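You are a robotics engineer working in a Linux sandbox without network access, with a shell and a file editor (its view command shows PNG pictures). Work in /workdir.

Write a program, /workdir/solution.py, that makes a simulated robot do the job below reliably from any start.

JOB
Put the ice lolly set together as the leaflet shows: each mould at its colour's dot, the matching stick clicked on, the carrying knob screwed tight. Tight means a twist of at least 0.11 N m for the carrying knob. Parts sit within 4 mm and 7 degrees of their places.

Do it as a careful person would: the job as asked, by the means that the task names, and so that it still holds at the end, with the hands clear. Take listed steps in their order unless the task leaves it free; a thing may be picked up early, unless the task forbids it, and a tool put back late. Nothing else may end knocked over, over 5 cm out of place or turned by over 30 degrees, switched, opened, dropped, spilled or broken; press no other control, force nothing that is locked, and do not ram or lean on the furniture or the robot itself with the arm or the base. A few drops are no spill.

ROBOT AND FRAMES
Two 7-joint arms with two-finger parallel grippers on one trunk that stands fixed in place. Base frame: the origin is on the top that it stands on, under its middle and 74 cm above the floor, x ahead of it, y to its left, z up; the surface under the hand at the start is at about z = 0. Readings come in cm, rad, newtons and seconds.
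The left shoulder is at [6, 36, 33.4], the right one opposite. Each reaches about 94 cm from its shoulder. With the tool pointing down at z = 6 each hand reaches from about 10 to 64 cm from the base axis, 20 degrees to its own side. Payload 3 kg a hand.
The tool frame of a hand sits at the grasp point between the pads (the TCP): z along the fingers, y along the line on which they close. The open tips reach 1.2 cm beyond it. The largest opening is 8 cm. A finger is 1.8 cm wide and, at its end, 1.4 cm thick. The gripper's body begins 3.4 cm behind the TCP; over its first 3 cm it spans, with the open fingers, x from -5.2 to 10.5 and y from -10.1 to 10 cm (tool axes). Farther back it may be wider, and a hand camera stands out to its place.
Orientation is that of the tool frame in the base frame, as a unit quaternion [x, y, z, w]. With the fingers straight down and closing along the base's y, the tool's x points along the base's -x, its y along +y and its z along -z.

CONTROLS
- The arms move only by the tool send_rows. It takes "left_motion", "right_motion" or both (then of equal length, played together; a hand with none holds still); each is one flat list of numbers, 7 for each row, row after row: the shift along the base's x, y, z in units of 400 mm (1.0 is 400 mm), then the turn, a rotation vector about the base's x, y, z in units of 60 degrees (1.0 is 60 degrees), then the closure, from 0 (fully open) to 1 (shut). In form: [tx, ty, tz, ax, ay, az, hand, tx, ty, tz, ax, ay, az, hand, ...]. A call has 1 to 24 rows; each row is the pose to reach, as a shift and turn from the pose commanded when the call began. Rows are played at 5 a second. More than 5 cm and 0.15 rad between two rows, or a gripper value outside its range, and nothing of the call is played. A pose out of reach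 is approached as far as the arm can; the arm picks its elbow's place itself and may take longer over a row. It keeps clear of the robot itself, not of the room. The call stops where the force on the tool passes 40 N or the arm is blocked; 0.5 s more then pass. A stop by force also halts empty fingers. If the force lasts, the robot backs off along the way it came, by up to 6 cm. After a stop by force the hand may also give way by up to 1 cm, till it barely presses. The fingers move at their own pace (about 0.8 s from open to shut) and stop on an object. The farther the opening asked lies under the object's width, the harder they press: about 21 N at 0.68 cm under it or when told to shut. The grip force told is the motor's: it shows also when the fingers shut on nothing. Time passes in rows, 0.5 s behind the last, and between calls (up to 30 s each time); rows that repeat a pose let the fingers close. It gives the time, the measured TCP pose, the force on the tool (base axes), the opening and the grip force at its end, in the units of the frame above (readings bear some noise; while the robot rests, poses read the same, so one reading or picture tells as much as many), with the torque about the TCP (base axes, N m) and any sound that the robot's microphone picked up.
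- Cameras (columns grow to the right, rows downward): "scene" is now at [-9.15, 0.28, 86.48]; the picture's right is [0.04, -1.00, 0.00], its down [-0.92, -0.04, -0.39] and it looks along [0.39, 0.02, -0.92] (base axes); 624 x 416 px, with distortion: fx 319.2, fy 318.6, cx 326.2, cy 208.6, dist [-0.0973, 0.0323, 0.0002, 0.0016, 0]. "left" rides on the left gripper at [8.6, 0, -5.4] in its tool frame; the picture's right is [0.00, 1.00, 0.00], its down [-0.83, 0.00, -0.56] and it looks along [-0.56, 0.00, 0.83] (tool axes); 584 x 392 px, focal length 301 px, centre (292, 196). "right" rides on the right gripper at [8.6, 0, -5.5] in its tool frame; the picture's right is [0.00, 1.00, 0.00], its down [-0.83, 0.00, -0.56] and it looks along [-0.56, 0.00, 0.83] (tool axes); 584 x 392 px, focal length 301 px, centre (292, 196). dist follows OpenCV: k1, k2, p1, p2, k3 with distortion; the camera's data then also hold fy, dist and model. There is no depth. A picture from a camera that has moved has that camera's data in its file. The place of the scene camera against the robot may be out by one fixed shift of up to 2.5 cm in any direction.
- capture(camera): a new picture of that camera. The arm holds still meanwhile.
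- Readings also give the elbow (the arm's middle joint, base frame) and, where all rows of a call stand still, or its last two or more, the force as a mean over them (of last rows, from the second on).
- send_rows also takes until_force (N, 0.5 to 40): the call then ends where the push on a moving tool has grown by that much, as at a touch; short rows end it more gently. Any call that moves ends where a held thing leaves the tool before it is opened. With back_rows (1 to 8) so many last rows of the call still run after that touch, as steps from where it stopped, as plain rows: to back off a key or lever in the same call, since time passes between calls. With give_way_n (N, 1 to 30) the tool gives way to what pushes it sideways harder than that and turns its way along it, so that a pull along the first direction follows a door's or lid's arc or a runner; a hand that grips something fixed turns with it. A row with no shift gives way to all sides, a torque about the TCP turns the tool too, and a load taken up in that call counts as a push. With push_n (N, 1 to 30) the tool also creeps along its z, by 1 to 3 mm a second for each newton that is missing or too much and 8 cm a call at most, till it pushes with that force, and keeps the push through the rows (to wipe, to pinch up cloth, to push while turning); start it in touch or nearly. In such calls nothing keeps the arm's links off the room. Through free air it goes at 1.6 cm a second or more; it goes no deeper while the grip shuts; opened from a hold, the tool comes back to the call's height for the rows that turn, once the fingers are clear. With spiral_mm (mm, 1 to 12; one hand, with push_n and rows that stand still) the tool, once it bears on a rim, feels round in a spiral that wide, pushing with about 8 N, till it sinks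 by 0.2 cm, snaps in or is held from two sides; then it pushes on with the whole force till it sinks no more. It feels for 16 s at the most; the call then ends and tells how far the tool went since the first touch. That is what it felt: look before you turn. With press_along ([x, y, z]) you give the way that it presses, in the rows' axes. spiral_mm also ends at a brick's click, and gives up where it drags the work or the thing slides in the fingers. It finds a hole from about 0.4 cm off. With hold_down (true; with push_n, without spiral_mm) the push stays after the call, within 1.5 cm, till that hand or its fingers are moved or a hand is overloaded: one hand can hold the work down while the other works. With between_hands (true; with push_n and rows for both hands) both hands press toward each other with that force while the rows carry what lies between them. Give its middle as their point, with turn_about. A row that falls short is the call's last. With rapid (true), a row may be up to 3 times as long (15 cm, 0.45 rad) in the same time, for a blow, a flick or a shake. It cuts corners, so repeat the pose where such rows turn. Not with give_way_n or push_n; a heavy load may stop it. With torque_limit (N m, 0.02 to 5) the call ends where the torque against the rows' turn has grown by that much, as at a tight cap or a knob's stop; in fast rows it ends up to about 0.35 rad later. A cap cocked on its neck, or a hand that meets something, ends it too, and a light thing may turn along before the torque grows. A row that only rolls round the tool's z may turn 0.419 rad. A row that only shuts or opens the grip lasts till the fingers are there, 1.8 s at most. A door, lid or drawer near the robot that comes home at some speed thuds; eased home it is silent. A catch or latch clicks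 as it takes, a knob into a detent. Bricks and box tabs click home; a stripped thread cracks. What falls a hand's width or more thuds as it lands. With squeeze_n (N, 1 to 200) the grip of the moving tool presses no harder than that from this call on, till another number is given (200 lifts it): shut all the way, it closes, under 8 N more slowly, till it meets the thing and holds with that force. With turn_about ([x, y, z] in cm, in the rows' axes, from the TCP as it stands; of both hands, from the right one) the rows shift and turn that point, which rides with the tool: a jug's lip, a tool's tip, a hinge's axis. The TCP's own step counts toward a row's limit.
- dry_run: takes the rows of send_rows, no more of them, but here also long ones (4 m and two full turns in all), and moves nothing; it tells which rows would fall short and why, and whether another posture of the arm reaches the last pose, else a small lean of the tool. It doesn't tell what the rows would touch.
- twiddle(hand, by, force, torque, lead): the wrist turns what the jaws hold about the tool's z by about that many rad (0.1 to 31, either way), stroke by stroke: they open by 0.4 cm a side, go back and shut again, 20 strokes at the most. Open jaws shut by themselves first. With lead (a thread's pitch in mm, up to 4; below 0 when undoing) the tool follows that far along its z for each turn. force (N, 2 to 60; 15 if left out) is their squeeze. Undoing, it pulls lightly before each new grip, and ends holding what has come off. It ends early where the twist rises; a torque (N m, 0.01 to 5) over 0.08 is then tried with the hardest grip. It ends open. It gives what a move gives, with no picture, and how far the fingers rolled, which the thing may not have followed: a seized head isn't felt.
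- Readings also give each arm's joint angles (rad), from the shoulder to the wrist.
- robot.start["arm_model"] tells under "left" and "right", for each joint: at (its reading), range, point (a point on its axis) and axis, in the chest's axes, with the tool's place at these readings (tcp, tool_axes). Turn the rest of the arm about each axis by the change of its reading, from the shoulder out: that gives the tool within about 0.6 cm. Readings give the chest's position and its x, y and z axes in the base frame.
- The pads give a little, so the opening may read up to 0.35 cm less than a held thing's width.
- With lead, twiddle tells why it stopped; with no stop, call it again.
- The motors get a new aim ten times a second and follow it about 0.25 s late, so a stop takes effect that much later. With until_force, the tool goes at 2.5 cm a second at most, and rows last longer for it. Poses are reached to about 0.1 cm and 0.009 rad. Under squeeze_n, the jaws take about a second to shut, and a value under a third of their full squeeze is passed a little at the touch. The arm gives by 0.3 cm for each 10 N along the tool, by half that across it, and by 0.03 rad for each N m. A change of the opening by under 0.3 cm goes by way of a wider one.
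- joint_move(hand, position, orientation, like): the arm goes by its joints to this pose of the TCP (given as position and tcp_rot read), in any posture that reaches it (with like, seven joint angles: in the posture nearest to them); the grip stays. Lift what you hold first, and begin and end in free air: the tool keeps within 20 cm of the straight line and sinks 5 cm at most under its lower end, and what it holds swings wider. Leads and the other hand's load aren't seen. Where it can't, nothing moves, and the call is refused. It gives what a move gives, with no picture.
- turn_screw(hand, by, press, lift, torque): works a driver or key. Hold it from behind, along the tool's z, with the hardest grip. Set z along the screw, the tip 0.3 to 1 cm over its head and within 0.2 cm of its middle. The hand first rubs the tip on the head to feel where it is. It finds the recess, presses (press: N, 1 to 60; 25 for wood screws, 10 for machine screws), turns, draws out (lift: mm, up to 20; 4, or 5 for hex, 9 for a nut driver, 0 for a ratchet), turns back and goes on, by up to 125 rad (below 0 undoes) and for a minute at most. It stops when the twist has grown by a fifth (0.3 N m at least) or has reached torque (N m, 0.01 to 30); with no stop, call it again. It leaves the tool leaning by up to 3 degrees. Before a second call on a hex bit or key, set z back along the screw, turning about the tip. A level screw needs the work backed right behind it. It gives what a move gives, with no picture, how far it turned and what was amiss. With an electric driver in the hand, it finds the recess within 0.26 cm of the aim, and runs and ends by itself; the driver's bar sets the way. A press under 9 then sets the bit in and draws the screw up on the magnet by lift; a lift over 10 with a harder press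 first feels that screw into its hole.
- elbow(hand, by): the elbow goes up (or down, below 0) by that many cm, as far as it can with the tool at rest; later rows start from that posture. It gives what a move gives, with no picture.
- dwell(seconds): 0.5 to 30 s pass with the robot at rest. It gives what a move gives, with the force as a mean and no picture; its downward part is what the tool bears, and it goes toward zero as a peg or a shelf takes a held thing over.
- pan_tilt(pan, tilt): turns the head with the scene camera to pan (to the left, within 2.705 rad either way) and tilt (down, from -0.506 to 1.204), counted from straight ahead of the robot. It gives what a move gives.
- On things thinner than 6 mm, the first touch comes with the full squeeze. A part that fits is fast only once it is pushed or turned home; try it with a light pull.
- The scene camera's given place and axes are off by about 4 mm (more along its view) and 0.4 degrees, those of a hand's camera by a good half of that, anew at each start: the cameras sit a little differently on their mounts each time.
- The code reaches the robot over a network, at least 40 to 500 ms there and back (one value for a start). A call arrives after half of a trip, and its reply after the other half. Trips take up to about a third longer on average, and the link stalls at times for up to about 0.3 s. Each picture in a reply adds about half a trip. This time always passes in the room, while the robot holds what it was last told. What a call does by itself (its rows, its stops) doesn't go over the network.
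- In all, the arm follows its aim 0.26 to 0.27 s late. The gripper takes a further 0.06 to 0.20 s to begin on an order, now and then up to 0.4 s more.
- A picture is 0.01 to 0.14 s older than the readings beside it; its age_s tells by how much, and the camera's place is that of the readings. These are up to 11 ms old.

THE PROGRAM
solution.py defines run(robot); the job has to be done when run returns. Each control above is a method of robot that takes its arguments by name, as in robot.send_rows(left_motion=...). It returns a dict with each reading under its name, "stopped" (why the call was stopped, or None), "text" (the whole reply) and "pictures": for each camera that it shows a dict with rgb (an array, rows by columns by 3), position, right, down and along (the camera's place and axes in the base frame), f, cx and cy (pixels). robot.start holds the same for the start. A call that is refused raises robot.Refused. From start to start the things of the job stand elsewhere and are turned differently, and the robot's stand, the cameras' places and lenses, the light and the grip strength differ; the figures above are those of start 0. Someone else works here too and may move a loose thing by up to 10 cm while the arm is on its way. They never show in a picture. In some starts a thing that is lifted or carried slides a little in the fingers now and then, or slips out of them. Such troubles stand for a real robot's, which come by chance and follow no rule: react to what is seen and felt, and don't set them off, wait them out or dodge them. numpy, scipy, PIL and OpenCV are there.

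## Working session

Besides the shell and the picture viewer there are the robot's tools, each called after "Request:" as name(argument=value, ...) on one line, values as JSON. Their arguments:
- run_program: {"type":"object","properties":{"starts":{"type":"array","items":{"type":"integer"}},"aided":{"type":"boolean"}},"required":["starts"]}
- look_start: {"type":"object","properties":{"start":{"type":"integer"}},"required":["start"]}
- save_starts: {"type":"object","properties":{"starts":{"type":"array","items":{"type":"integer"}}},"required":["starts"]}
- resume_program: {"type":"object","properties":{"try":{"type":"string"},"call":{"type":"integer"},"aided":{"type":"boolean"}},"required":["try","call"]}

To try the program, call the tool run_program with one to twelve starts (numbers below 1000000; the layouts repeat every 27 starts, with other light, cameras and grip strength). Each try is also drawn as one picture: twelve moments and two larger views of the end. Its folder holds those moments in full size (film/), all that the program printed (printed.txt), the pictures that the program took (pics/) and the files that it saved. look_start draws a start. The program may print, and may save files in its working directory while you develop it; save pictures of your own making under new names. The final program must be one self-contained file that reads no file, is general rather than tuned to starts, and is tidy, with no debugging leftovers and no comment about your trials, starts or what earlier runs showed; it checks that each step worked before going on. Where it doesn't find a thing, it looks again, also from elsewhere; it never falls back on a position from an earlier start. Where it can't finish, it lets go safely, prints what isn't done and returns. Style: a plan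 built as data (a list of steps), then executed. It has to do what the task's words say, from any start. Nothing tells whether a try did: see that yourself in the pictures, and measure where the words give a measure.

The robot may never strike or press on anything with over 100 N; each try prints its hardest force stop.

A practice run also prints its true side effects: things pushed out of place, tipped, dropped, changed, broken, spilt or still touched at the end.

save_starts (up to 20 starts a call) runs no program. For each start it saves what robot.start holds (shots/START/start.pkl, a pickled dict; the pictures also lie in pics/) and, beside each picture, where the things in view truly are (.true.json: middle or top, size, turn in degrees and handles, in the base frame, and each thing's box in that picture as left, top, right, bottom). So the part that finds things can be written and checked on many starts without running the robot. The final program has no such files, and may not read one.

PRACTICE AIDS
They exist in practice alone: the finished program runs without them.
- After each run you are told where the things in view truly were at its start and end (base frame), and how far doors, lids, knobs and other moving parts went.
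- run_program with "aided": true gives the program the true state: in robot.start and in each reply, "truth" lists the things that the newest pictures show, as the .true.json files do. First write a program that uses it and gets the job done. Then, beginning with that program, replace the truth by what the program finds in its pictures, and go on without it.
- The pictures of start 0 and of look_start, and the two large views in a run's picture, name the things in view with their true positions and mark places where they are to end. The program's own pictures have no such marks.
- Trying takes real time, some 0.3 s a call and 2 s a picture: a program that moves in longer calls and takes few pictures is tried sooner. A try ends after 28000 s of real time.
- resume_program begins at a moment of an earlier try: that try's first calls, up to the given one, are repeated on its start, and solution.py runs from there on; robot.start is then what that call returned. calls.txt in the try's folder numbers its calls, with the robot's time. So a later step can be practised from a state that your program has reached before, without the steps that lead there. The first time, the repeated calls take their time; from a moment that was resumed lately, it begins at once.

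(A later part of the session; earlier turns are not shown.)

```bash
cd /workdir && cat src/90_plan.py && cat src/80_handling.py
```

```text
# ----------------------------------------------------------------------------
# The job.
# ----------------------------------------------------------------------------

# A step works on a thing till that thing has the state named; first the parts in needs have to be set.
# Stages 2 to 6 are the pictures of the leaflet; stage 7 has work only where something has to be put right.
Step = namedtuple("Step", "stage text action thing state needs")

ROWS = {colour: row for row, colours in enumerate((("yellow", "orange", "red"), ("purple", "blue", "green")))
        for colour in colours}
PLAN = [
    *[Step(2 + row, f"set the {colour} mould at its dot", Worker.set_in, f"{colour} mould", "is_set", ())
      for colour, row in ROWS.items()],
    *[Step(4 + row, f"click the {colour} stick on", Worker.set_in, f"{colour} stick", "is_set", (f"{colour} mould",))
      for colour, row in ROWS.items()],
    Step(6, "start the carrying knob on its stud", Worker.set_in, "knob", "is_set", ()),
    Step(6, "screw the carrying knob tight", Worker.tighten, "knob", "is_tight", ("knob",)),
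    *[Step(7, f"straighten the {colour} stick", Worker.straighten, f"{colour} stick", "is_straight", (f"{colour} stick",))
      for colour in ROWS],
    Step(7, "slide the drying stand back to its place", Worker.slide_back, "stand", "is_home", ()),
]
TRIES_AT_A_TIME, TRIES_IN_ALL, ROUNDS = 4, 24, 3


def in_turn(plan):
    """The steps stage by stage; after each stage, all the steps so far get another turn."""
    for stage, steps in itertools.groupby(plan, lambda step: step.stage):
        yield from steps
        yield from (step for step in plan if step.stage <= stage)


def is_done(step, things):
    return getattr(things[step.thing], step.state)


def attempt(text, worker, action, *arguments):
    """Tells whether an action ran through.  What goes wrong is reported; a surprise calls for a new look round."""
    try:
        action(*arguments)
    except Exception as trouble:
        worker.scene.outdated |= not isinstance(trouble, Trouble)
        print(f"Trying to {text}: {trouble}.")
        return False
    return True


def carry_out(step, worker, tries):
    """Tries a step until it has been seen to work."""
    things = worker.scene.things
    for _ in range(min(TRIES_AT_A_TIME, TRIES_IN_ALL - tries[step])):
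        if not is_done(step, things) and all(things[name].is_set for name in step.needs):
            tries[step] += 1
            attempt(step.text, worker, step.action, worker, things[step.thing])


def run(robot):
    worker, tries = Worker(robot), Counter()
    attempt("get ready", worker, worker.get_ready)
    for _ in range(ROUNDS):
        for step in in_turn(PLAN):
            carry_out(step, worker, tries)
        attempt("free the hands", worker, worker.withdraw)
        checked = any(attempt("look the set over", worker, worker.eyes.review) for _ in range(TRIES_AT_A_TIME))
        undone = [step.text for step in PLAN if not is_done(step, worker.scene.things)]
        undone += [] if checked else ["look the set over"]
        if not undone:
            break
    attempt("take the hands away", worker, worker.withdraw)
    print("Not done: " + "; ".join(undone) + "." if undone else "The lolly set is put together.")
# ----------------------------------------------------------------------------
# Handling the parts.
# ----------------------------------------------------------------------------

TOUCH, SLIDING_PUSH = 3.0, 12.0

# How far above its seat a part meets the rim if it is off, and how far below that it is surely in;
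# with how many newtons it feels for its way in, and is pushed home; how far apart the tries are;
# how near its seat it counts as put there.
Fitting = namedtuple("Fitting", "entry sink feel push hop near")
FITTINGS = {MOULD: Fitting(4.6, 1.2, 2.5, 5, 0.28, 0.6), STICK: Fitting(0.55, 0.25, 8, 14, 0.32, 1.1),
            KNOB: Fitting(0.45, 0.25, 2.5, 4, 0.17, 0.9)}
HOPS = np.concatenate([[0 * EX], ring(1, 0, 6)[[0, 3, 1, 4, 2, 5]], ring(1.9, 0, 12)[np.arange(12) * 5 % 12]])

KNOB_GRIP, KNOB_WIDTH, KNOB_FLATS = 4.55, 3.05, np.pi / 6
THREAD_PITCH, SCREWED_DOWN = 0.125, 10.3
TIGHT = 0.2


class Worker:
    def __init__(self, link):
        self.scene = Scene(link.start)
        self.robot = Robot(link, self.scene)
        self.eyes, self.planner = Eyes(self.robot), Planner(self.robot)

    def get_ready(self):
        """Takes both hands up and back, clear of whatever may stand on the table."""
        for hand in self.robot.hands:
            up = raised(hand.aim, max(0, 36 - hand.aim[2, 3]))
            self.robot.glide(hand, up, step=4)
            if up[0, 3] > 52:
                self.robot.glide(hand, shift(52 - up[0, 3], 0, 2) @ up, step=4)
            self.robot.rest(hand)

    def get_ready_for(self, part):
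        for hand in self.robot.hands:
            if hand.load not in (None, part):
                self.put_down(hand)
        if self.scene.outdated:
            self.eyes.survey(OVERVIEW)

    def let_go(self, hand):
        """Opens the fingers and draws them back."""
        hand.load = None
        self.robot.jaws(hand, hand.release)
        self.robot.glide(hand, backed(hand.aim, HOVER))

    def take(self, hand, part, grip, part_pose):
        """Goes in from hovering and shuts the fingers on a part; backs out if that fails."""
        robot, tool = self.robot, part_pose @ grip.tool
        hand.release = grip.opening
        robot.glide(hand, backed(tool, HOVER))
        robot.glide(hand, tool, step=0.8, until_force=TOUCH)
        if length(hand.lag(tool)) > 0.45:
            self.let_go(hand)
            raise Trouble("the fingers did not get all the way in")
        off = difference(np.eye(4), inverse(hand.tool) @ tool) * [1, 0, 1, 0, 1, 0]
        robot.jaws(hand, 0)
        if not EMPTY < hand.opening < grip.width + 1.2:
            self.let_go(hand)
            raise self.eyes.lose_track(part)
        hand.load, hand.held = part, nudged(np.eye(4), off) @ inverse(grips_of(part.shape).tool[grip.number])

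    def plan_pick(self, part):
        self.eyes.locate(part)
        self.eyes.locate_neighbours(part)
        return self.planner.pick(part)

    def pick_up(self, part):
        """Picks a part up, after making room where it is hemmed in.  Gives the hand."""
        pick = self.plan_pick(part)
        for _ in range(5):
            if not self.make_room(part, pick.cost + 1.5 * len(part.failed_grips)):
                break
            pick = self.plan_pick(part)
        if pick.hand is None:
            part.views, part.match = [], 0.0
        self.lift(part, pick)
        return pick.hand

    def make_room(self, part, cost):
        """Slides the stand or lays a part aside, if that is worth it against a pick of that cost."""
        scene, alone = self.scene, cost
        if cost < AWKWARD:
            return False
        if scene.lying_near(part):
            with scene.supposing(scene.lying_near(part)):
                alone = self.planner.pick(part).cost
        by, in_the_way = self.planner.clearing(part, alone)
        if by is not None and not in_the_way:
            self.slide_stand(by)
            return True
        if by is None and alone + CLEARING_COST < cost:
            in_the_way = scene.lying_near(part)
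        picks = {other: self.plan_pick(other) for other in in_the_way}
        other = min(picks, key=lambda other: picks[other].cost, default=None)
        if other is None or picks[other].cost >= cost:
            return False
        self.lift(other, picks[other])
        self.put_down(picks[other].hand)
        return True

    def slide_stand(self, by):
        """Slides the stand under two spread fingertips, and looks where everything is then."""
        robot, stand, sliding = self.robot, self.scene.stand, self.planner.sliding(by)
        if sliding is None:
            raise NoWay("no arm gets at the stand")
        hand, posture, tool = sliding
        stand.home = stand.pose[:3, 3] if stand.home is None else stand.home
        robot.jaws(hand, WIDEST)
        robot.go(hand, posture, raised(tool, HOVER))
        if robot.glide(hand, raised(tool, 1), until_force=TOUCH):
            self.press(hand, 2, TOUCH)
            shares = np.concatenate([np.zeros(4), np.linspace(0, 1, 18), np.ones(2)])
            robot.rows(hand, shift(np.outer(shares, by)) @ hand.aim, push_n=SLIDING_PUSH)
            self.scene.move_stand(-hand.lag(tool) * [1, 1, 0])
        robot.glide(hand, raised(hand.aim, HOVER))
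        self.eyes.survey(OVERVIEW)

    def slide_back(self, stand):
        self.get_ready_for(stand)
        if stand.pose is None:
            raise self.eyes.lose_track(stand)
        self.slide_stand(stand.home - stand.pose[:3, 3])

    def approach(self, part, pick):
        if pick.hand is None:
            raise Trouble("there is no grip that an arm can reach")
        part.failed_grips.append(part.pose @ pick.grip.tool)
        self.robot.jaws(pick.hand, pick.grip.opening)
        self.robot.go(pick.hand, pick.posture, backed(part.pose @ pick.grip.tool, HOVER))

    def lift(self, part, pick):
        robot, hand, grip = self.robot, pick.hand, pick.grip
        self.approach(part, pick)
        self.eyes.confirm(hand, part)
        if self.planner.surroundings(part)[0].gap(gripper(grip.opening).at(part.pose @ grip.tool)) < -0.1:
            raise Trouble("there is less room than it seemed")
        for stirred in self.scene.lying_near(part) + [part]:
            stirred.views = []
        self.take(hand, part, grip, part.pose)
        start = hand.aim
        part.forget()
        for by in pick.way_out:
            if not robot.glide(hand, shift(by) @ start, step=0.8, until_force=10):
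                self.scene.outdated = True
                self.let_go(hand)
                raise Trouble("it did not come away")
        part.failed_grips, part.was_pressed = [], False

    def hold_over_table(self, hand):
        """Takes a hand, with its fingers down, above a bare spot of the table."""
        spots = lattice(np.arange(18, 57, 4), np.arange(-48, self.scene.left - 10, 4), [3])
        room = (self.scene.solids() + self.scene.feet)[1:].nearest(spots)
        cost = 0.01 * length(spots - hand.tool[:3, 3]) - 0.5 * room.clip(0, 13)
        some = np.argsort(cost)[:40]
        tools = (shift(spots[some])[:, None] @ turn(1, np.pi) @ turn(2, np.arange(6) * np.pi / 3)).reshape(-1, 4, 4)
        q, effort = self.planner.reach(hand, np.stack([tools, raised(tools, 12)], 1))
        best = (effort + np.repeat(cost[some], 6)).argmin()
        if effort[best] == np.inf:
            raise NoWay("there is no bare spot within reach")
        self.robot.go(hand, q[best], raised(tools[best], 12))

    def check_load(self, hand, views=None):
        """Measures how the load lies in the fingers; gives it up if that cannot be made out."""
        seen = self.eyes.inspect(hand, views or [self.robot.picture(hand, hand.load)])
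        if is_missing(seen, FAINT if hand.load.shape is KNOB else 0.45):
            self.put_down(hand)
            raise Trouble("it is not in the fingers as it should be")

    def put_down(self, hand):
        """Lays the load on a bare spot of the table."""
        self.hold_over_table(hand)
        self.robot.glide(hand, raised(hand.aim, 1.6 - hand.aim[2, 3]), step=0.6, until_force=TOUCH - 1)
        hand.load.pose, hand.release = hand.tool @ hand.held, min(hand.opening + 2.5, WIDEST)
        self.let_go(hand)

    def pass_over(self, giver):
        """Gives the load to the other hand, which takes it in a better grip."""
        robot, taker, part = self.robot, self.robot.other(giver), giver.load
        grip, giver_posture, giver_tool, taker_posture, taker_tool = self.planner.passing(giver, giver.release)
        robot.jaws(taker, grip.opening)
        robot.go(giver, giver_posture, giver_tool)
        robot.travel(taker, taker_posture, taker_tool)
        self.check_load(giver, [robot.picture(hand, part) for hand in (giver, taker)])
        tool = giver.tool @ giver.held @ grip.tool
        if gripper(giver.release).at(giver.tool).gap(gripper(grip.opening).at(tool)) < 0.2:
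            raise Trouble("it has slid in the fingers")
        self.take(taker, part, grip, giver.tool @ giver.held)
        self.let_go(giver)
        return taker

    def bring(self, part):
        """Brings a part above its seat in a grip that can set it in; gives the hand and that seat."""
        hand = self.robot.holder(part)
        if hand:
            self.hold_over_table(hand)
        else:
            hand = self.pick_up(part)
        for _ in range(4):
            self.check_load(hand)
            (cost,), (posture,), (seat,) = self.planner.settings(hand, part, inverse(hand.held)[None], [hand.release])
            if cost < 2.5 * PASSING_COST:
                self.robot.go(hand, posture, raised(self.scene.rack.pose @ seat @ inverse(hand.held), RISE))
                return hand, seat
            hand = self.pass_over(hand)
        raise Trouble("no grip was found to set it in with")

    def lower(self, hand, seat):
        """Lowers the load into its seat and pushes it home; comes back up if it does not go in."""
        robot = self.robot
        view = robot.picture(hand, hand.load)
        seen = self.eyes.inspect(hand, [view], may_pivot=False)
        target = self.eyes.find_seat(hand, view, seat)
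        goal = target @ inverse(hand.held)
        if is_missing(seen, FAINT) or self.scene.in_rack().gap(gripper(hand.release).at(goal)) < 0.1:
            raise Trouble("it has slid in the fingers")
        robot.glide(hand, raised(goal, RISE))
        if hand.load.shape is KNOB:
            goal = self.feel_for_stud(hand, goal)
        if not (self.find_way_in(hand, goal) and self.push_home(hand, goal)):
            robot.glide(hand, raised(hand.aim, goal[2, 3] + RISE - hand.aim[2, 3]))
            raise Trouble("it did not go into its seat")
        return target

    def feel_for_stud(self, hand, goal):
        """Touches the stud's top with the rim of the knob's foot; gives the goal at its true height."""
        fitting = FITTINGS[KNOB]
        above = shift(0.5 * unit(goal[:3, 1] * [1, 1, 0]) + (fitting.entry + 0.7) * EZ) @ goal
        self.robot.glide(hand, above, step=0.4, until_force=fitting.feel + 2)
        self.robot.glide(hand, raised(above, -1.4), step=0.15, until_force=fitting.feel)
        error = -hand.lag(goal)[2] - fitting.entry
        self.robot.glide(hand, raised(hand.aim, 0.6 if abs(error) < 0.5 else RISE))
        if abs(error) >= 0.5:
            raise Trouble("the stud was not felt where it should be")
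        return raised(goal, error)

    def find_way_in(self, hand, goal):
        """Feels for the opening, hop by hop around where it was seen; tells whether the load is in it."""
        robot, fitting = self.robot, FITTINGS[hand.load.shape]
        across = unit(goal[:3, 1] * [1, 1, 0])
        for offset in fitting.hop * HOPS @ [np.cross(across, EZ), across, EZ]:
            above = shift(offset + (fitting.entry + 0.5) * EZ) @ goal
            if not robot.glide(hand, above, step=0.4, until_force=fitting.feel + 2):
                return False
            robot.glide(hand, raised(above, -0.95 - fitting.sink), step=0.15, until_force=fitting.feel)
            if self.clicked() or -hand.lag(goal)[2] < fitting.entry - fitting.sink:
                return True
        return False

    def clicked(self):
        return any("snap" in sound for sound in self.robot.sounds)

    def press(self, hand, depth, force):
        self.robot.glide(hand, raised(hand.aim, -depth), step=0.25, until_force=force)

    def push_home(self, hand, goal):
        """Pushes the load down; tells whether it has got to its seat."""
        fitting = FITTINGS[hand.load.shape]
        if not self.clicked():
            self.press(hand, hand.aim[2, 3] - goal[2, 3] + 0.8, fitting.push)
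        if hand.load.shape is STICK and not self.clicked():
            # With the pads loose, the fingertips press on the lid and the stick can right itself.
            self.robot.jaws(hand, hand.opening + 0.45)
            self.press(hand, 2.2, fitting.push)
            return True
        if hand.load.shape is KNOB:
            axis = shift((hand.aim @ hand.held)[:3, 3])
            started = axis @ turn(2, -min(0.8, hand.room_to_roll()[1] - 0.05)) @ inverse(axis) @ hand.aim
            self.robot.glide(hand, raised(started, -0.15))
        return self.clicked() or abs(hand.lag(goal)[2]) < 0.45

    def hover_over(self, part, height, opening):
        """Brings a hand, with its fingers down, above a point on the axis of a part on the rack."""
        hand, posture, tool = self.planner.from_above(part, part.pose[:3, 3] + height * EZ)
        self.robot.jaws(hand, opening)
        self.robot.go(hand, posture, tool)
        self.eyes.find_rack_again([self.robot.picture(hand)], self.scene.in_rack() + part.solids())
        return hand

    def press_on_top(self, hand, part, force):
        """Presses on an upright part with the fingers shut, and so feels how high it stands."""
        reach = part.shape.points[:, 2].max() + FINGERTIP
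        top = shift(part.pose[:3, 3] + reach * EZ) @ frame_along(-EZ, hand.aim[:3, 0])
        self.robot.jaws(hand, 0)
        self.robot.glide(hand, raised(top, 1.2), until_force=TOUCH)
        self.press(hand, 2.5, force)
        part.pose = raised(part.pose, -hand.lag(top)[2])
        self.robot.glide(hand, raised(hand.aim, HOVER))

    def is_at_seat(self, part):
        if self.robot.holder(part) or part.was_pressed:
            return False
        self.eyes.locate(part)
        return self.scene.off_seat(part, part.pose) < FITTINGS[part.shape].near

    def set_in(self, part):
        """Sets a mould into the rack, clicks a stick onto its mould, or starts the knob on its thread."""
        self.get_ready_for(part)
        self.robot.sounds.clear()
        if not self.is_at_seat(part):
            hand, seat = self.bring(part)
            self.robot.sounds.clear()
            part.pose, part.match = self.lower(hand, seat), 1.0
            self.let_go(hand)
            if not self.clicked() and not self.eyes.sits_right(part, [self.robot.picture(hand)]):
                raise self.eyes.lose_track(part)
        if part.shape is STICK and not self.clicked():
            part.was_pressed = True
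            self.press_on_top(self.hover_over(part, 6, 0), part, FITTINGS[STICK].push)
            if not self.clicked() and abs(part.pose[2, 3] - part.seat[2, 3]) > 0.25:
                raise self.eyes.lose_track(part)
        part.is_set, part.was_pressed = True, False

    def straighten(self, stick):
        """Takes a stick that leans, moves it upright with its mould and pushes both home."""
        self.get_ready_for(stick)
        pick = self.planner.pick(stick)
        self.approach(stick, pick)
        self.take(pick.hand, stick, pick.grip, stick.pose)
        seats = self.scene.rack.pose @ stick.seat @ turn(2, np.array([0, np.pi]))
        stick.pose, stick.is_straight = seats[apart(seats, stick.pose)[1].argmin()], True
        self.robot.glide(pick.hand, raised(stick.pose @ inverse(pick.hand.held), 0.3), step=0.3, until_force=10)
        self.press(pick.hand, 1.2, FITTINGS[STICK].push)
        self.let_go(pick.hand)

    def tighten(self, knob):
        """Turns the knob until the twist stops two strokes running, then feels that it is down."""
        robot, stops = self.robot, 0
        self.get_ready_for(knob)
        hand = self.hover_over(knob, KNOB_GRIP, KNOB_WIDTH + 1.5)
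        hand.release = KNOB_WIDTH + 1.5
        for _ in range(16):
            head = shift(knob.pose[:3, 3] + KNOB_GRIP * EZ)
            robot.roll(hand, -max(0, (hand.room_to_roll()[0] - 0.2) // KNOB_FLATS) * KNOB_FLATS)
            if robot.glide(hand, head @ frame_along(-EZ, hand.aim[:3, 0]), step=0.8, until_force=TOUCH):
                robot.jaws(hand, 0)
            if abs(hand.opening - KNOB_WIDTH) > 0.25:
                self.let_go(hand)
                knob.is_set = False
                raise self.eyes.lose_track(knob)
            stops = stops + 1 if self.stroke(hand, knob) else 0
            if stops == 2:
                break
            robot.jaws(hand, hand.release)
        self.let_go(hand)
        self.press_on_top(hand, knob, TOUCH)
        knob.is_tight = stops == 2 and abs(knob.pose[2, 3] - SCREWED_DOWN) < 0.25
        if not knob.is_tight:
            raise Trouble("it is not screwed down yet")

    def stroke(self, hand, knob):
        """Turns the knob as far as the wrist goes; tells whether the twist of a tight knob ended that.

        A push holds the light rack still meanwhile, and slow rows keep the turn from overshooting.
        """
        robot, before = self.robot, hand.q[6]
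        angle = hand.room_to_roll()[1] - 0.4
        robot.glide(hand, raised(hand.aim, -0.36))
        robot.roll(hand, angle, 0.08 + THREAD_PITCH * angle / (2 * np.pi), step=0.11, torque_limit=TIGHT)
        height = knob.pose[2, 3] - THREAD_PITCH * abs(hand.q[6] - before) / (2 * np.pi)
        knob.pose = raised(knob.pose, max(height, SCREWED_DOWN) - knob.pose[2, 3])
        return "torque" in robot.stopped

    def withdraw(self):
        """Lays down whatever is still held and takes the hands away."""
        for hand in self.robot.hands:
            with contextlib.suppress(Trouble):
                if hand.load:
                    self.put_down(hand)
                self.robot.rest(hand)
```

```bash
cd /workdir && cat src/00_head.py src/40_things.py src/55_scene.py src/60_robot.py
```

```text
"""Puts the ice lolly set together: six moulds, six sticks and the carrying knob."""

import contextlib
import functools
import itertools
from collections import Counter, namedtuple

import cv2
import numpy as np
from scipy import ndimage
from scipy.sparse.csgraph import dijkstra
from scipy.spatial.transform import Rotation
# ----------------------------------------------------------------------------
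# The things of the job.  Each has its z along its upright axis and its x along
# its longer side.
# ----------------------------------------------------------------------------

def rounded(width, depth, radius, z):
    """The outline of a rectangle with round corners."""
    angle = np.pi / 2 * (np.arange(4)[:, None] + np.linspace(0, 1, 4))
    corner = np.array([[1, 1], [-1, 1], [-1, -1], [1, -1]]) * [width / 2 - radius, depth / 2 - radius]
    xy = corner[:, None] + radius * np.stack([np.cos(angle), np.sin(angle)], -1)
    return np.column_stack([xy.reshape(-1, 2), np.full(16, z)])


def slab(width, depth, radius, low, high):
    return np.concatenate([rounded(width, depth, radius, z) for z in (low, high)])


def ring(radius, z, count=12):
    angle = 2 * np.pi * np.arange(count) / count
    return np.column_stack([radius * np.cos(angle), radius * np.sin(angle), np.full(count, z)])


def rod(radius, low, high):
    return np.concatenate([ring(radius, low), ring(radius, high)])


def tongue(width, thickness, root, tip):
    """A flat bar along z with a round end."""
    angle, out = np.linspace(0, np.pi, 7), np.sign(tip - root) * width / 2
    side = [(width / 2 * np.cos(a), tip - out + out * np.sin(a)) for a in angle]
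    side += [(-width / 2, root), (width / 2, root)]
    return np.array([(x, y, z) for x, z in side for y in (-thickness / 2, thickness / 2)])


class Shape:
    """Convex pieces, each given by its corners, and boxes that enclose them.

    The heights are those of its middle where it stands upright: on the table or in a holder.
    A hole is the outline of an opening that faces up.
    """

    def __init__(self, *pieces, boxes=None, heights=(), is_round=False, is_hole=False):
        self.pieces, self.heights, self.is_round, self.is_hole = pieces, heights, is_round, is_hole
        self.points = np.concatenate(pieces)
        self.boxes = boxes or Boxes.spanning(*[np.stack([p.min(0), p.max(0)], -1) for p in pieces])


COLOURS = ("red", "orange", "yellow", "green", "blue", "purple")

MOULD = Shape(np.concatenate([rounded(3.95, 1.95, 0.45, -4.0), rounded(4.6, 2.6, 0.5, 4.0)]),
              boxes=Boxes.spanning((-2.3, 2.3, -1.3, 1.3, 0, 4), (-2.12, 2.12, -1.12, 1.12, -4, 0)),
              heights=(4.0, 4.5, 6.2))
MOUTH = Shape(rounded(4.28, 2.3, 0.42, 4.0), is_hole=True)
STICK = Shape(tongue(1.2, 0.3, 0.3, -4.7), slab(3.8, 1.8, 0.3, 0.3, 0.9),
              slab(5.4, 3.2, 0.8, 0.9, 1.3), tongue(2.2, 1.2, 1.3, 4.7), heights=(4.7, 5.9, 7.6))
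KNOB = Shape(rod(0.75, -5.15, -3.55), rod(0.6, -3.55, 3.45), rod(1.57, 3.45, 5.15),
             heights=(5.15, 5.65, 7.35, 11.0), is_round=True)
TOPS = {MOULD: MOUTH, STICK: STICK, KNOB: Shape(KNOB.pieces[-1])}

RACK_TOP, STUD_TOP, STAND_TOP, BLOCK_TOP = 5.14, 6.3, 6.8, 2.2
RACK = Shape(slab(22.6, 13.6, 0, 0, RACK_TOP), slab(0.7, 0.7, 0, RACK_TOP, STUD_TOP))
RACK_SLOTS = {colour: np.array([7.2 * (k % 3 - 1), 3.4 if k < 3 else -3.4, 0]) for k, colour in enumerate(COLOURS)}
RACK_DOTS = {colour: np.array([x, np.sign(y) * 5.75, RACK_TOP]) for colour, (x, y, _) in RACK_SLOTS.items()}
DOTS = {colour: Shape(ring(0.755, 0, 24) + dot) for colour, dot in RACK_DOTS.items()}

BLOCK = Shape(slab(24, 23, 0, 0, BLOCK_TOP))
BLOCK_SLOTS = np.array([(x, y, 4.5) for x in (-7.8, 0, 7.8) for y in (0, 7.5)])

# The drying stand is a bridge: a plate on two walls.
STAND_HALF = np.array([12.5, 8.5])
STAND = Shape(slab(*2 * STAND_HALF, 0, 0, STAND_TOP),
              boxes=Boxes.spanning((-12.5, 12.5, -8.5, 8.5, 6.1, STAND_TOP),
                                   (-12.5, -11.8, -8.5, 8.5, 0, 6.1), (11.8, 12.5, -8.5, 8.5, 0, 6.1)))
ABOVE_STAND = Boxes.spanning((-13.7, 13.7, -9.7, 9.7, 6.1, 20))

# The leaflet stands like a tent; its printed side faces its -y.
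LEAFLET_FOOT, LEAFLET_TOP = np.array([0, -9.65, 0]), np.array([0, 3.75, 26.5])
LEAFLET = Shape(
    np.array([edge + [x, 0, 0] for edge in (LEAFLET_FOOT, LEAFLET_TOP) for x in (-21, 21)]),
    boxes=(Boxes.spanning((-21, 21, 0, 0.6, 0, 29.7)).at(shift(LEAFLET_FOOT) @ turn(0, -0.468))
           + Boxes.spanning((-21, 21, -4, 9.65, 0, 9), (-21, 21, 0, 8, 9, 19), (-21, 21, 3, 6, 19, 26.5))))


class Thing:
    """Something on the table.  Its pose is None while it is in a hand or its place is not known."""

    def __init__(self, name, shape, colour="white"):
        self.name, self.shape, self.colour = name, shape, colour
        self.pose = None

    def solids(self):
        return Boxes() if self.pose is None else self.shape.boxes.at(self.pose)


class Stand(Thing):
    """The drying stand; home is where it stood before it was slid aside."""

    home = None

    @property
    def is_home(self):
        return self.home is None or (self.pose is not None and length(self.pose[:3, 3] - self.home) < 2)


class Part(Thing):
    """A thing that belongs on the rack, at seat in the rack's frame."""

    def __init__(self, name, shape, colour, seat):
        super().__init__(name, shape, colour)
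        self.seat, self.is_set, self.is_straight, self.is_tight = seat, False, True, False
        self.match, self.views, self.failed_grips, self.was_pressed = 0.0, [], [], False
        self.tracked_as = "pale" if colour == "white" else colour

    def forget(self):
        self.pose, self.match, self.views, self.is_set = None, 0.0, [], False

    def lies(self):
        return self.pose is not None and self.pose[2, 2] < 0.85

    def is_in_holder(self):
        return not self.lies() and self.pose[2, 3] > self.shape.heights[0] + 0.25

    def top(self):
        """The outline that shows best while it stands in a holder."""
        return [(TOPS[self.shape], self.tracked_as)]

    def outlines(self, colour=None):
        shapes = (MOULD, MOUTH) if self.shape is MOULD else (self.shape,)
        return [(shape, colour or self.tracked_as) for shape in shapes]
# ----------------------------------------------------------------------------
# What is known of the room.
# ----------------------------------------------------------------------------

HEAD = Boxes.spanning((-5.3, 5.3, -5.3, 5.3, 0, 8), (-11, 7.5, -3, 3, 7, 12), (-12, 2.2, -2.5, 2.5, 10, 95))
UNSEEN = Boxes.spanning((16, 100, -100, 100, 0, 27))
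GOOD_MATCH, POOR_MATCH = 0.6, 0.3


class Scene:
    def __init__(self, start):
        self.rack, self.block, self.leaflet = Thing("rack", RACK), Thing("block", BLOCK), Thing("leaflet", LEAFLET)
        self.stand = Stand("stand", STAND)
        parts = [Part(f"{colour} {kind}", shape, colour, shift(RACK_SLOTS[colour] + height * EZ))
                 for kind, shape, height in (("mould", MOULD, 4.5), ("stick", STICK, 7.6)) for colour in COLOURS]
        self.parts = {part.name: part for part in parts + [Part("knob", KNOB, "white", shift(0, 0, 11.0))]}
        self.things = {"stand": self.stand, **self.parts}
        self.head = HEAD.at(turn(2, start["head pan, tilt"][0]))
        arms = [Arm(start["arm_model"][name], start["chest position"]) for name in HANDS]
        self.feet = joined(arm.foot + column(5.8, -33, 0).at(shift(arm.shoulder)) for arm in arms)
        self.back, self.right, self.left = 66.0, -52.0, 50.0
        self.heaps, self.unseen, self.outdated = Boxes(), UNSEEN, True

    def furniture(self, without=()):
        """The table, the walls with the window's sill and handle, and the large things on it."""
        back, right = self.back + 0.8, self.right - 1.5
        room = Boxes.spanning((-100, 100, -100, 100, -10, 0), (back, 110, -100, 100, 0, 200),
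                              (-100, 100, -110, right, 0, 200), (back - 6.5, back, -100, 100, 17, 25),
                              (back - 7, back, -100, 100, 52, 72))
        things = [thing for thing in (self.rack, self.block, self.stand, self.leaflet) if thing not in without]
        return room + self.head + joined(thing.solids() for thing in things)

    def solids(self, without=()):
        loose = [part.solids() for part in self.parts.values() if part not in without]
        return self.furniture(without) + self.unseen + joined(loose + [self.heaps] * (self.heaps not in without))

    def in_rack(self, without=()):
        return joined(part.solids() for part in self.parts.values() if part.is_set and part not in without)

    def lying_near(self, part):
        """The other parts that lie so near a part, or near each other, that they may touch."""
        group = [part]
        for member in group:
            group += [other for other in self.parts.values()
                      if other.lies() and other not in group and apart(other.pose, member.pose)[0] < 10]
        return group[1:]

    def off_seat(self, part, T):
        return unlike(part.shape, T, self.rack.pose @ part.seat)

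    def move_rack(self, T):
        for part in self.parts.values():
            if part.is_set:
                part.pose = T @ inverse(self.rack.pose) @ part.pose
        self.rack.pose = T

    def on_stand(self):
        within = ABOVE_STAND.at(self.stand.pose)
        return [part for part in self.parts.values()
                if part.pose is not None and within.nearest(part.pose[:3, 3] + EZ) < 0]

    def move_stand(self, by):
        for thing in self.on_stand() + [self.stand]:
            thing.pose = shift(by) @ thing.pose

    @contextlib.contextmanager
    def supposing(self, gone):
        """Within this, some parts are gone, and things may be moved for a trial."""
        poses = {thing: thing.pose for thing in self.things.values()}
        for part in gone:
            part.pose = None
        try:
            yield
        finally:
            for thing, T in poses.items():
                thing.pose = T

    def find_furniture(self, views):
        self.back, self.right, self.left = find_table(views)
        volume = Volume(views, (-5, -80, 0), (85, 80, 20), 1.0)
        self.leaflet.pose = find_leaflet(volume, self.rack.pose)
        self.stand.pose = find_stand(volume, self.rack.solids() + self.leaflet.solids() + self.feet,
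                                     (8, self.right + 6), (self.back - 6, self.left - 6))
        self.heaps, self.unseen = find_heaps(volume, self.left), Boxes()

    def find_parts(self, views, wanted):
        """Looks for upright parts first, since they hide and explain much of the rest."""
        fixed = self.furniture() + self.heaps + self.feet
        volume = Volume(views, (-8, self.right, 0.5), (self.back, self.left + 12, 13), 1.0, fixed[1:])
        free = fixed.nearest(volume.points) > 0.3
        agreement = {colour: presence(volume, colour, fixed) * free for colour in {part.colour for part in wanted}}
        for upright in (True, False):
            for part in wanted:
                twins = joined(other.solids() for other in self.parts.values()
                               if other is not part and other.colour == part.colour and other.match > GOOD_MATCH)
                apart_from_twins = twins.nearest(volume.points) > 1.5
                for place in sightings(volume, agreement[part.colour] * apart_from_twins):
                    if part.match < GOOD_MATCH + 0.08:
                        self.find_near(views, part, place, upright)

    def find_block(self, views):
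        """Once most moulds are out of the block, it is taken to stay where it is."""
        moulds = [part.pose for part in self.parts.values()
                  if part.shape is MOULD and part.match > GOOD_MATCH and self.off_seat(part, part.pose) > 2]
        known, self.block.pose = self.block.pose, None
        found = find_block(views, moulds, self.solids()[1:] + self.feet)
        self.block.pose = known if found is None else found

    def find_near(self, views, part, place, upright):
        doubtful = [other for other in self.parts.values() if other is part or other.match < GOOD_MATCH]
        found = find_part(views, part, place, self.solids(doubtful), upright)
        if found[1] > max(part.match, POOR_MATCH):
            part.pose, part.match, part.views = found
# ----------------------------------------------------------------------------
# Driving the robot.
# ----------------------------------------------------------------------------

EMPTY = 0.08


class Trouble(Exception):
    """Something went other than planned."""


class NoWay(Trouble):
    """An arm cannot get to where it should; nothing else has happened."""


class Hand:
    """One arm with its gripper and camera, as last read.

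    aim is the pose last commanded; held is the pose of the load in the tool's frame, and
    release the opening that lets go of it.
    """

    def __init__(self, name, start):
        self.name, self.lens = name, Lens()
        self.arm = Arm(start["arm_model"][name], np.array(start["chest position"]))
        self.read(start)
        self.aim, self.closure = self.tool, 0.0
        self.load, self.held, self.release = None, np.eye(4), WIDEST
        self.barred = []

    def read(self, reply):
        self.q = np.array(reply[self.name + "_joint angles"])
        self.tool = pose(Rotation.from_quat(reply[self.name + "_tcp_rot"]).as_matrix(),
                         reply[self.name + "_position"])
        self.opening = reply[self.name + "_opening"]

    def lag(self, goal):
        """The shift that is missing from the tool to a pose."""
        return (goal - self.tool)[:3, 3]

    def room_to_roll(self):
        """How far the last joint lets the tool turn anticlockwise and clockwise."""
        return (self.q[6] - self.arm.low[6], self.arm.high[6] - self.q[6])[::int(self.arm.mirror)]

    def carried(self, without=None):
        """The gripper and its load, in the tool's frame."""
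        boxes = gripper(self.opening)
        return boxes if self.load in (None, without) else boxes + self.load.shape.boxes.at(self.held)

    def outline(self, without=None):
        """The arm and all it carries as boxes, for telling what they hide."""
        frames = self.arm.frames(self.q)
        links = Boxes(frames[BALL_LINK] @ shift(self.arm.ball_places), np.outer(BALL_RADIUS, [0.9] * 3))
        return links + self.arm.foot + self.carried(without).at(self.tool)

    def unbarred(self, q):
        """Which postures are unlike those that the arm would not go to."""
        return np.abs(q[:, None] - np.reshape(self.barred, (-1, 7))).max(-1).min(-1, initial=9) > 0.2


class Robot:
    """Moves the two hands clear of each other and of what the scene holds."""

    def __init__(self, link, scene):
        self.link, self.scene = link, scene
        self.hands = [Hand(name, link.start) for name in HANDS]
        self.dice, self.sounds, self.stopped = np.random.default_rng(0), [], ""

    def other(self, hand):
        return self.hands[hand is self.hands[0]]

    def holder(self, part):
        return next((hand for hand in self.hands if hand.load is part), None)

    def call(self, control, **arguments):
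        reply = getattr(self.link, control)(**arguments)
        for hand in self.hands:
            hand.read(reply)
        self.sounds.append(str(reply.get("heard")))
        self.stopped = reply["stopped"] or ""
        for hand in self.hands:
            if hand.load and hand.opening < EMPTY:
                hand.load, self.scene.outdated = None, True
                for either in self.hands:
                    either.aim = either.tool
                raise Trouble("it slipped out of the fingers")
        return reply

    def picture(self, hand, of_load=None):
        picture = self.link.capture(camera=hand.name)["pictures"][hand.name]
        return View(picture, hand.tool, hand.lens, joined(either.outline(of_load) for either in self.hands))

    def space(self, hand, carried, other_at=RESTING, without=()):
        """The hand's space with the other arm in some posture, or with only that arm's root."""
        other = self.other(hand)
        solids = self.scene.solids(without) + other.arm.foot
        frames = other.arm.frames(RESTING if other_at is None else other_at)
        if other_at is None:
            return Space(hand.arm, carried, solids, other.arm.balls(frames)[ROOT_BALLS])
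        return Space(hand.arm, carried, solids + other.carried().at(frames[6]), other.arm.balls(frames))

    def travel(self, hand, goal, tool=None):
        """Goes through free air to a posture; tool is the exact pose wanted there.

        Where the robot will not take a leg, other and roomier ways are tried.
        """
        barred = []
        for margin in TRAVEL_MARGIN * np.array([1, 2.5, 4, 2.5, 1.5, 1]):
            space = self.space(hand, hand.carried(), self.other(hand).q)
            way = space.route(hand.q, goal, self.dice, margin, barred)
            if way is None and not barred:
                break
            for q in [q for a, b in zip([hand.q] + way, way) for q in space.legs(a, b)] if way else []:
                if not self.swing(hand, q, tool if q is way[-1] and tool is not None else hand.arm.tool(q)):
                    barred.append((hand.q + q) / 2)
                    break
                if q is way[-1]:
                    return
        hand.barred.append(goal)
        raise NoWay(f"no way for the {hand.name} arm")

    def swing(self, hand, q, tool, halvings=3):
        """Goes straight to a posture; tells whether the robot took it.  With a load it may take only short legs."""
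        try:
            reply = self.call("joint_move", hand=hand.name, position=tool[:3, 3].tolist(), like=q.tolist(),
                              orientation=Rotation.from_matrix(tool[:3, :3]).as_quat().tolist())
        except self.link.Refused:
            middle = (hand.q + q) / 2
            return (hand.load is not None and halvings > 0
                    and self.swing(hand, middle, hand.arm.tool(middle), halvings - 1)
                    and self.swing(hand, q, tool, halvings - 1))
        hand.aim = hand.tool if reply["stopped"] else tool
        if reply["stopped"]:
            self.scene.outdated = True
            raise Trouble(f"the {hand.name} arm was stopped on its way")
        return np.abs(hand.q - q).max() < 0.4

    def rest(self, hand):
        """Takes an arm up and back; if the other arm bars its way, that one goes first."""
        if np.abs(hand.q - RESTING).max() > 0.15:
            try:
                self.travel(hand, RESTING)
            except NoWay:
                self.travel(self.other(hand), RESTING)
                self.travel(hand, RESTING)

    def go(self, hand, goal, tool=None):
        """Travels with the other arm out of the way."""
        self.rest(self.other(hand))
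        self.travel(hand, goal, tool)

    def rows(self, hand, poses, **options):
        """Plays poses as rows; tells whether they ran to their end."""
        steps = difference(hand.aim, np.array(poses))
        rows = np.column_stack([steps / np.repeat([40.0, np.pi / 3], 3), np.full(len(steps), hand.closure)])
        reply = self.call("send_rows", **{hand.name + "_motion": rows.ravel().tolist()}, **options)
        fell_short = any("out of reach" in key for key in reply) and length(hand.lag(poses[-1])) > 0.3
        if fell_short or "measured" in self.stopped:
            hand.aim = hand.tool
        elif reply["stopped"]:
            share = -hand.lag(hand.aim) @ steps[-1, :3] / (steps[-1, :3] @ steps[-1, :3] + 1e-9)
            hand.aim = nudged(hand.aim, share * steps[-1])
        else:
            hand.aim = poses[-1]
        return not (reply["stopped"] or fell_short)

    def glide(self, hand, goal, step=1.5, **options):
        """Moves the tool in a straight line and lets it come to rest; tells whether it got there."""
        move = difference(hand.aim, goal)
        count = int(max(length(move[:3]) / step, length(move[3:]) / 0.08)) + 1
        poses = list(nudged(hand.aim, np.linspace(0, 1, count + 1)[1:, None] * move)) + [goal]
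        return all(self.rows(hand, some, **options) for some in batches(poses, 24))

    def roll(self, hand, angle, advance=0.0, step=0.3, **options):
        """Turns the tool clockwise about its own axis while it goes ahead along it."""
        shares = np.linspace(0, 1, int(abs(angle) / step) + 2)[1:]
        poses = hand.aim @ turn(2, angle * shares) @ shift(np.outer(shares, advance * EZ))
        return all(self.rows(hand, some, **options) for some in batches(poses, 24))

    def jaws(self, hand, opening, **options):
        hand.closure = float(np.clip(1 - opening / WIDEST, 0, 1))
        self.rows(hand, [hand.aim], **options)
```

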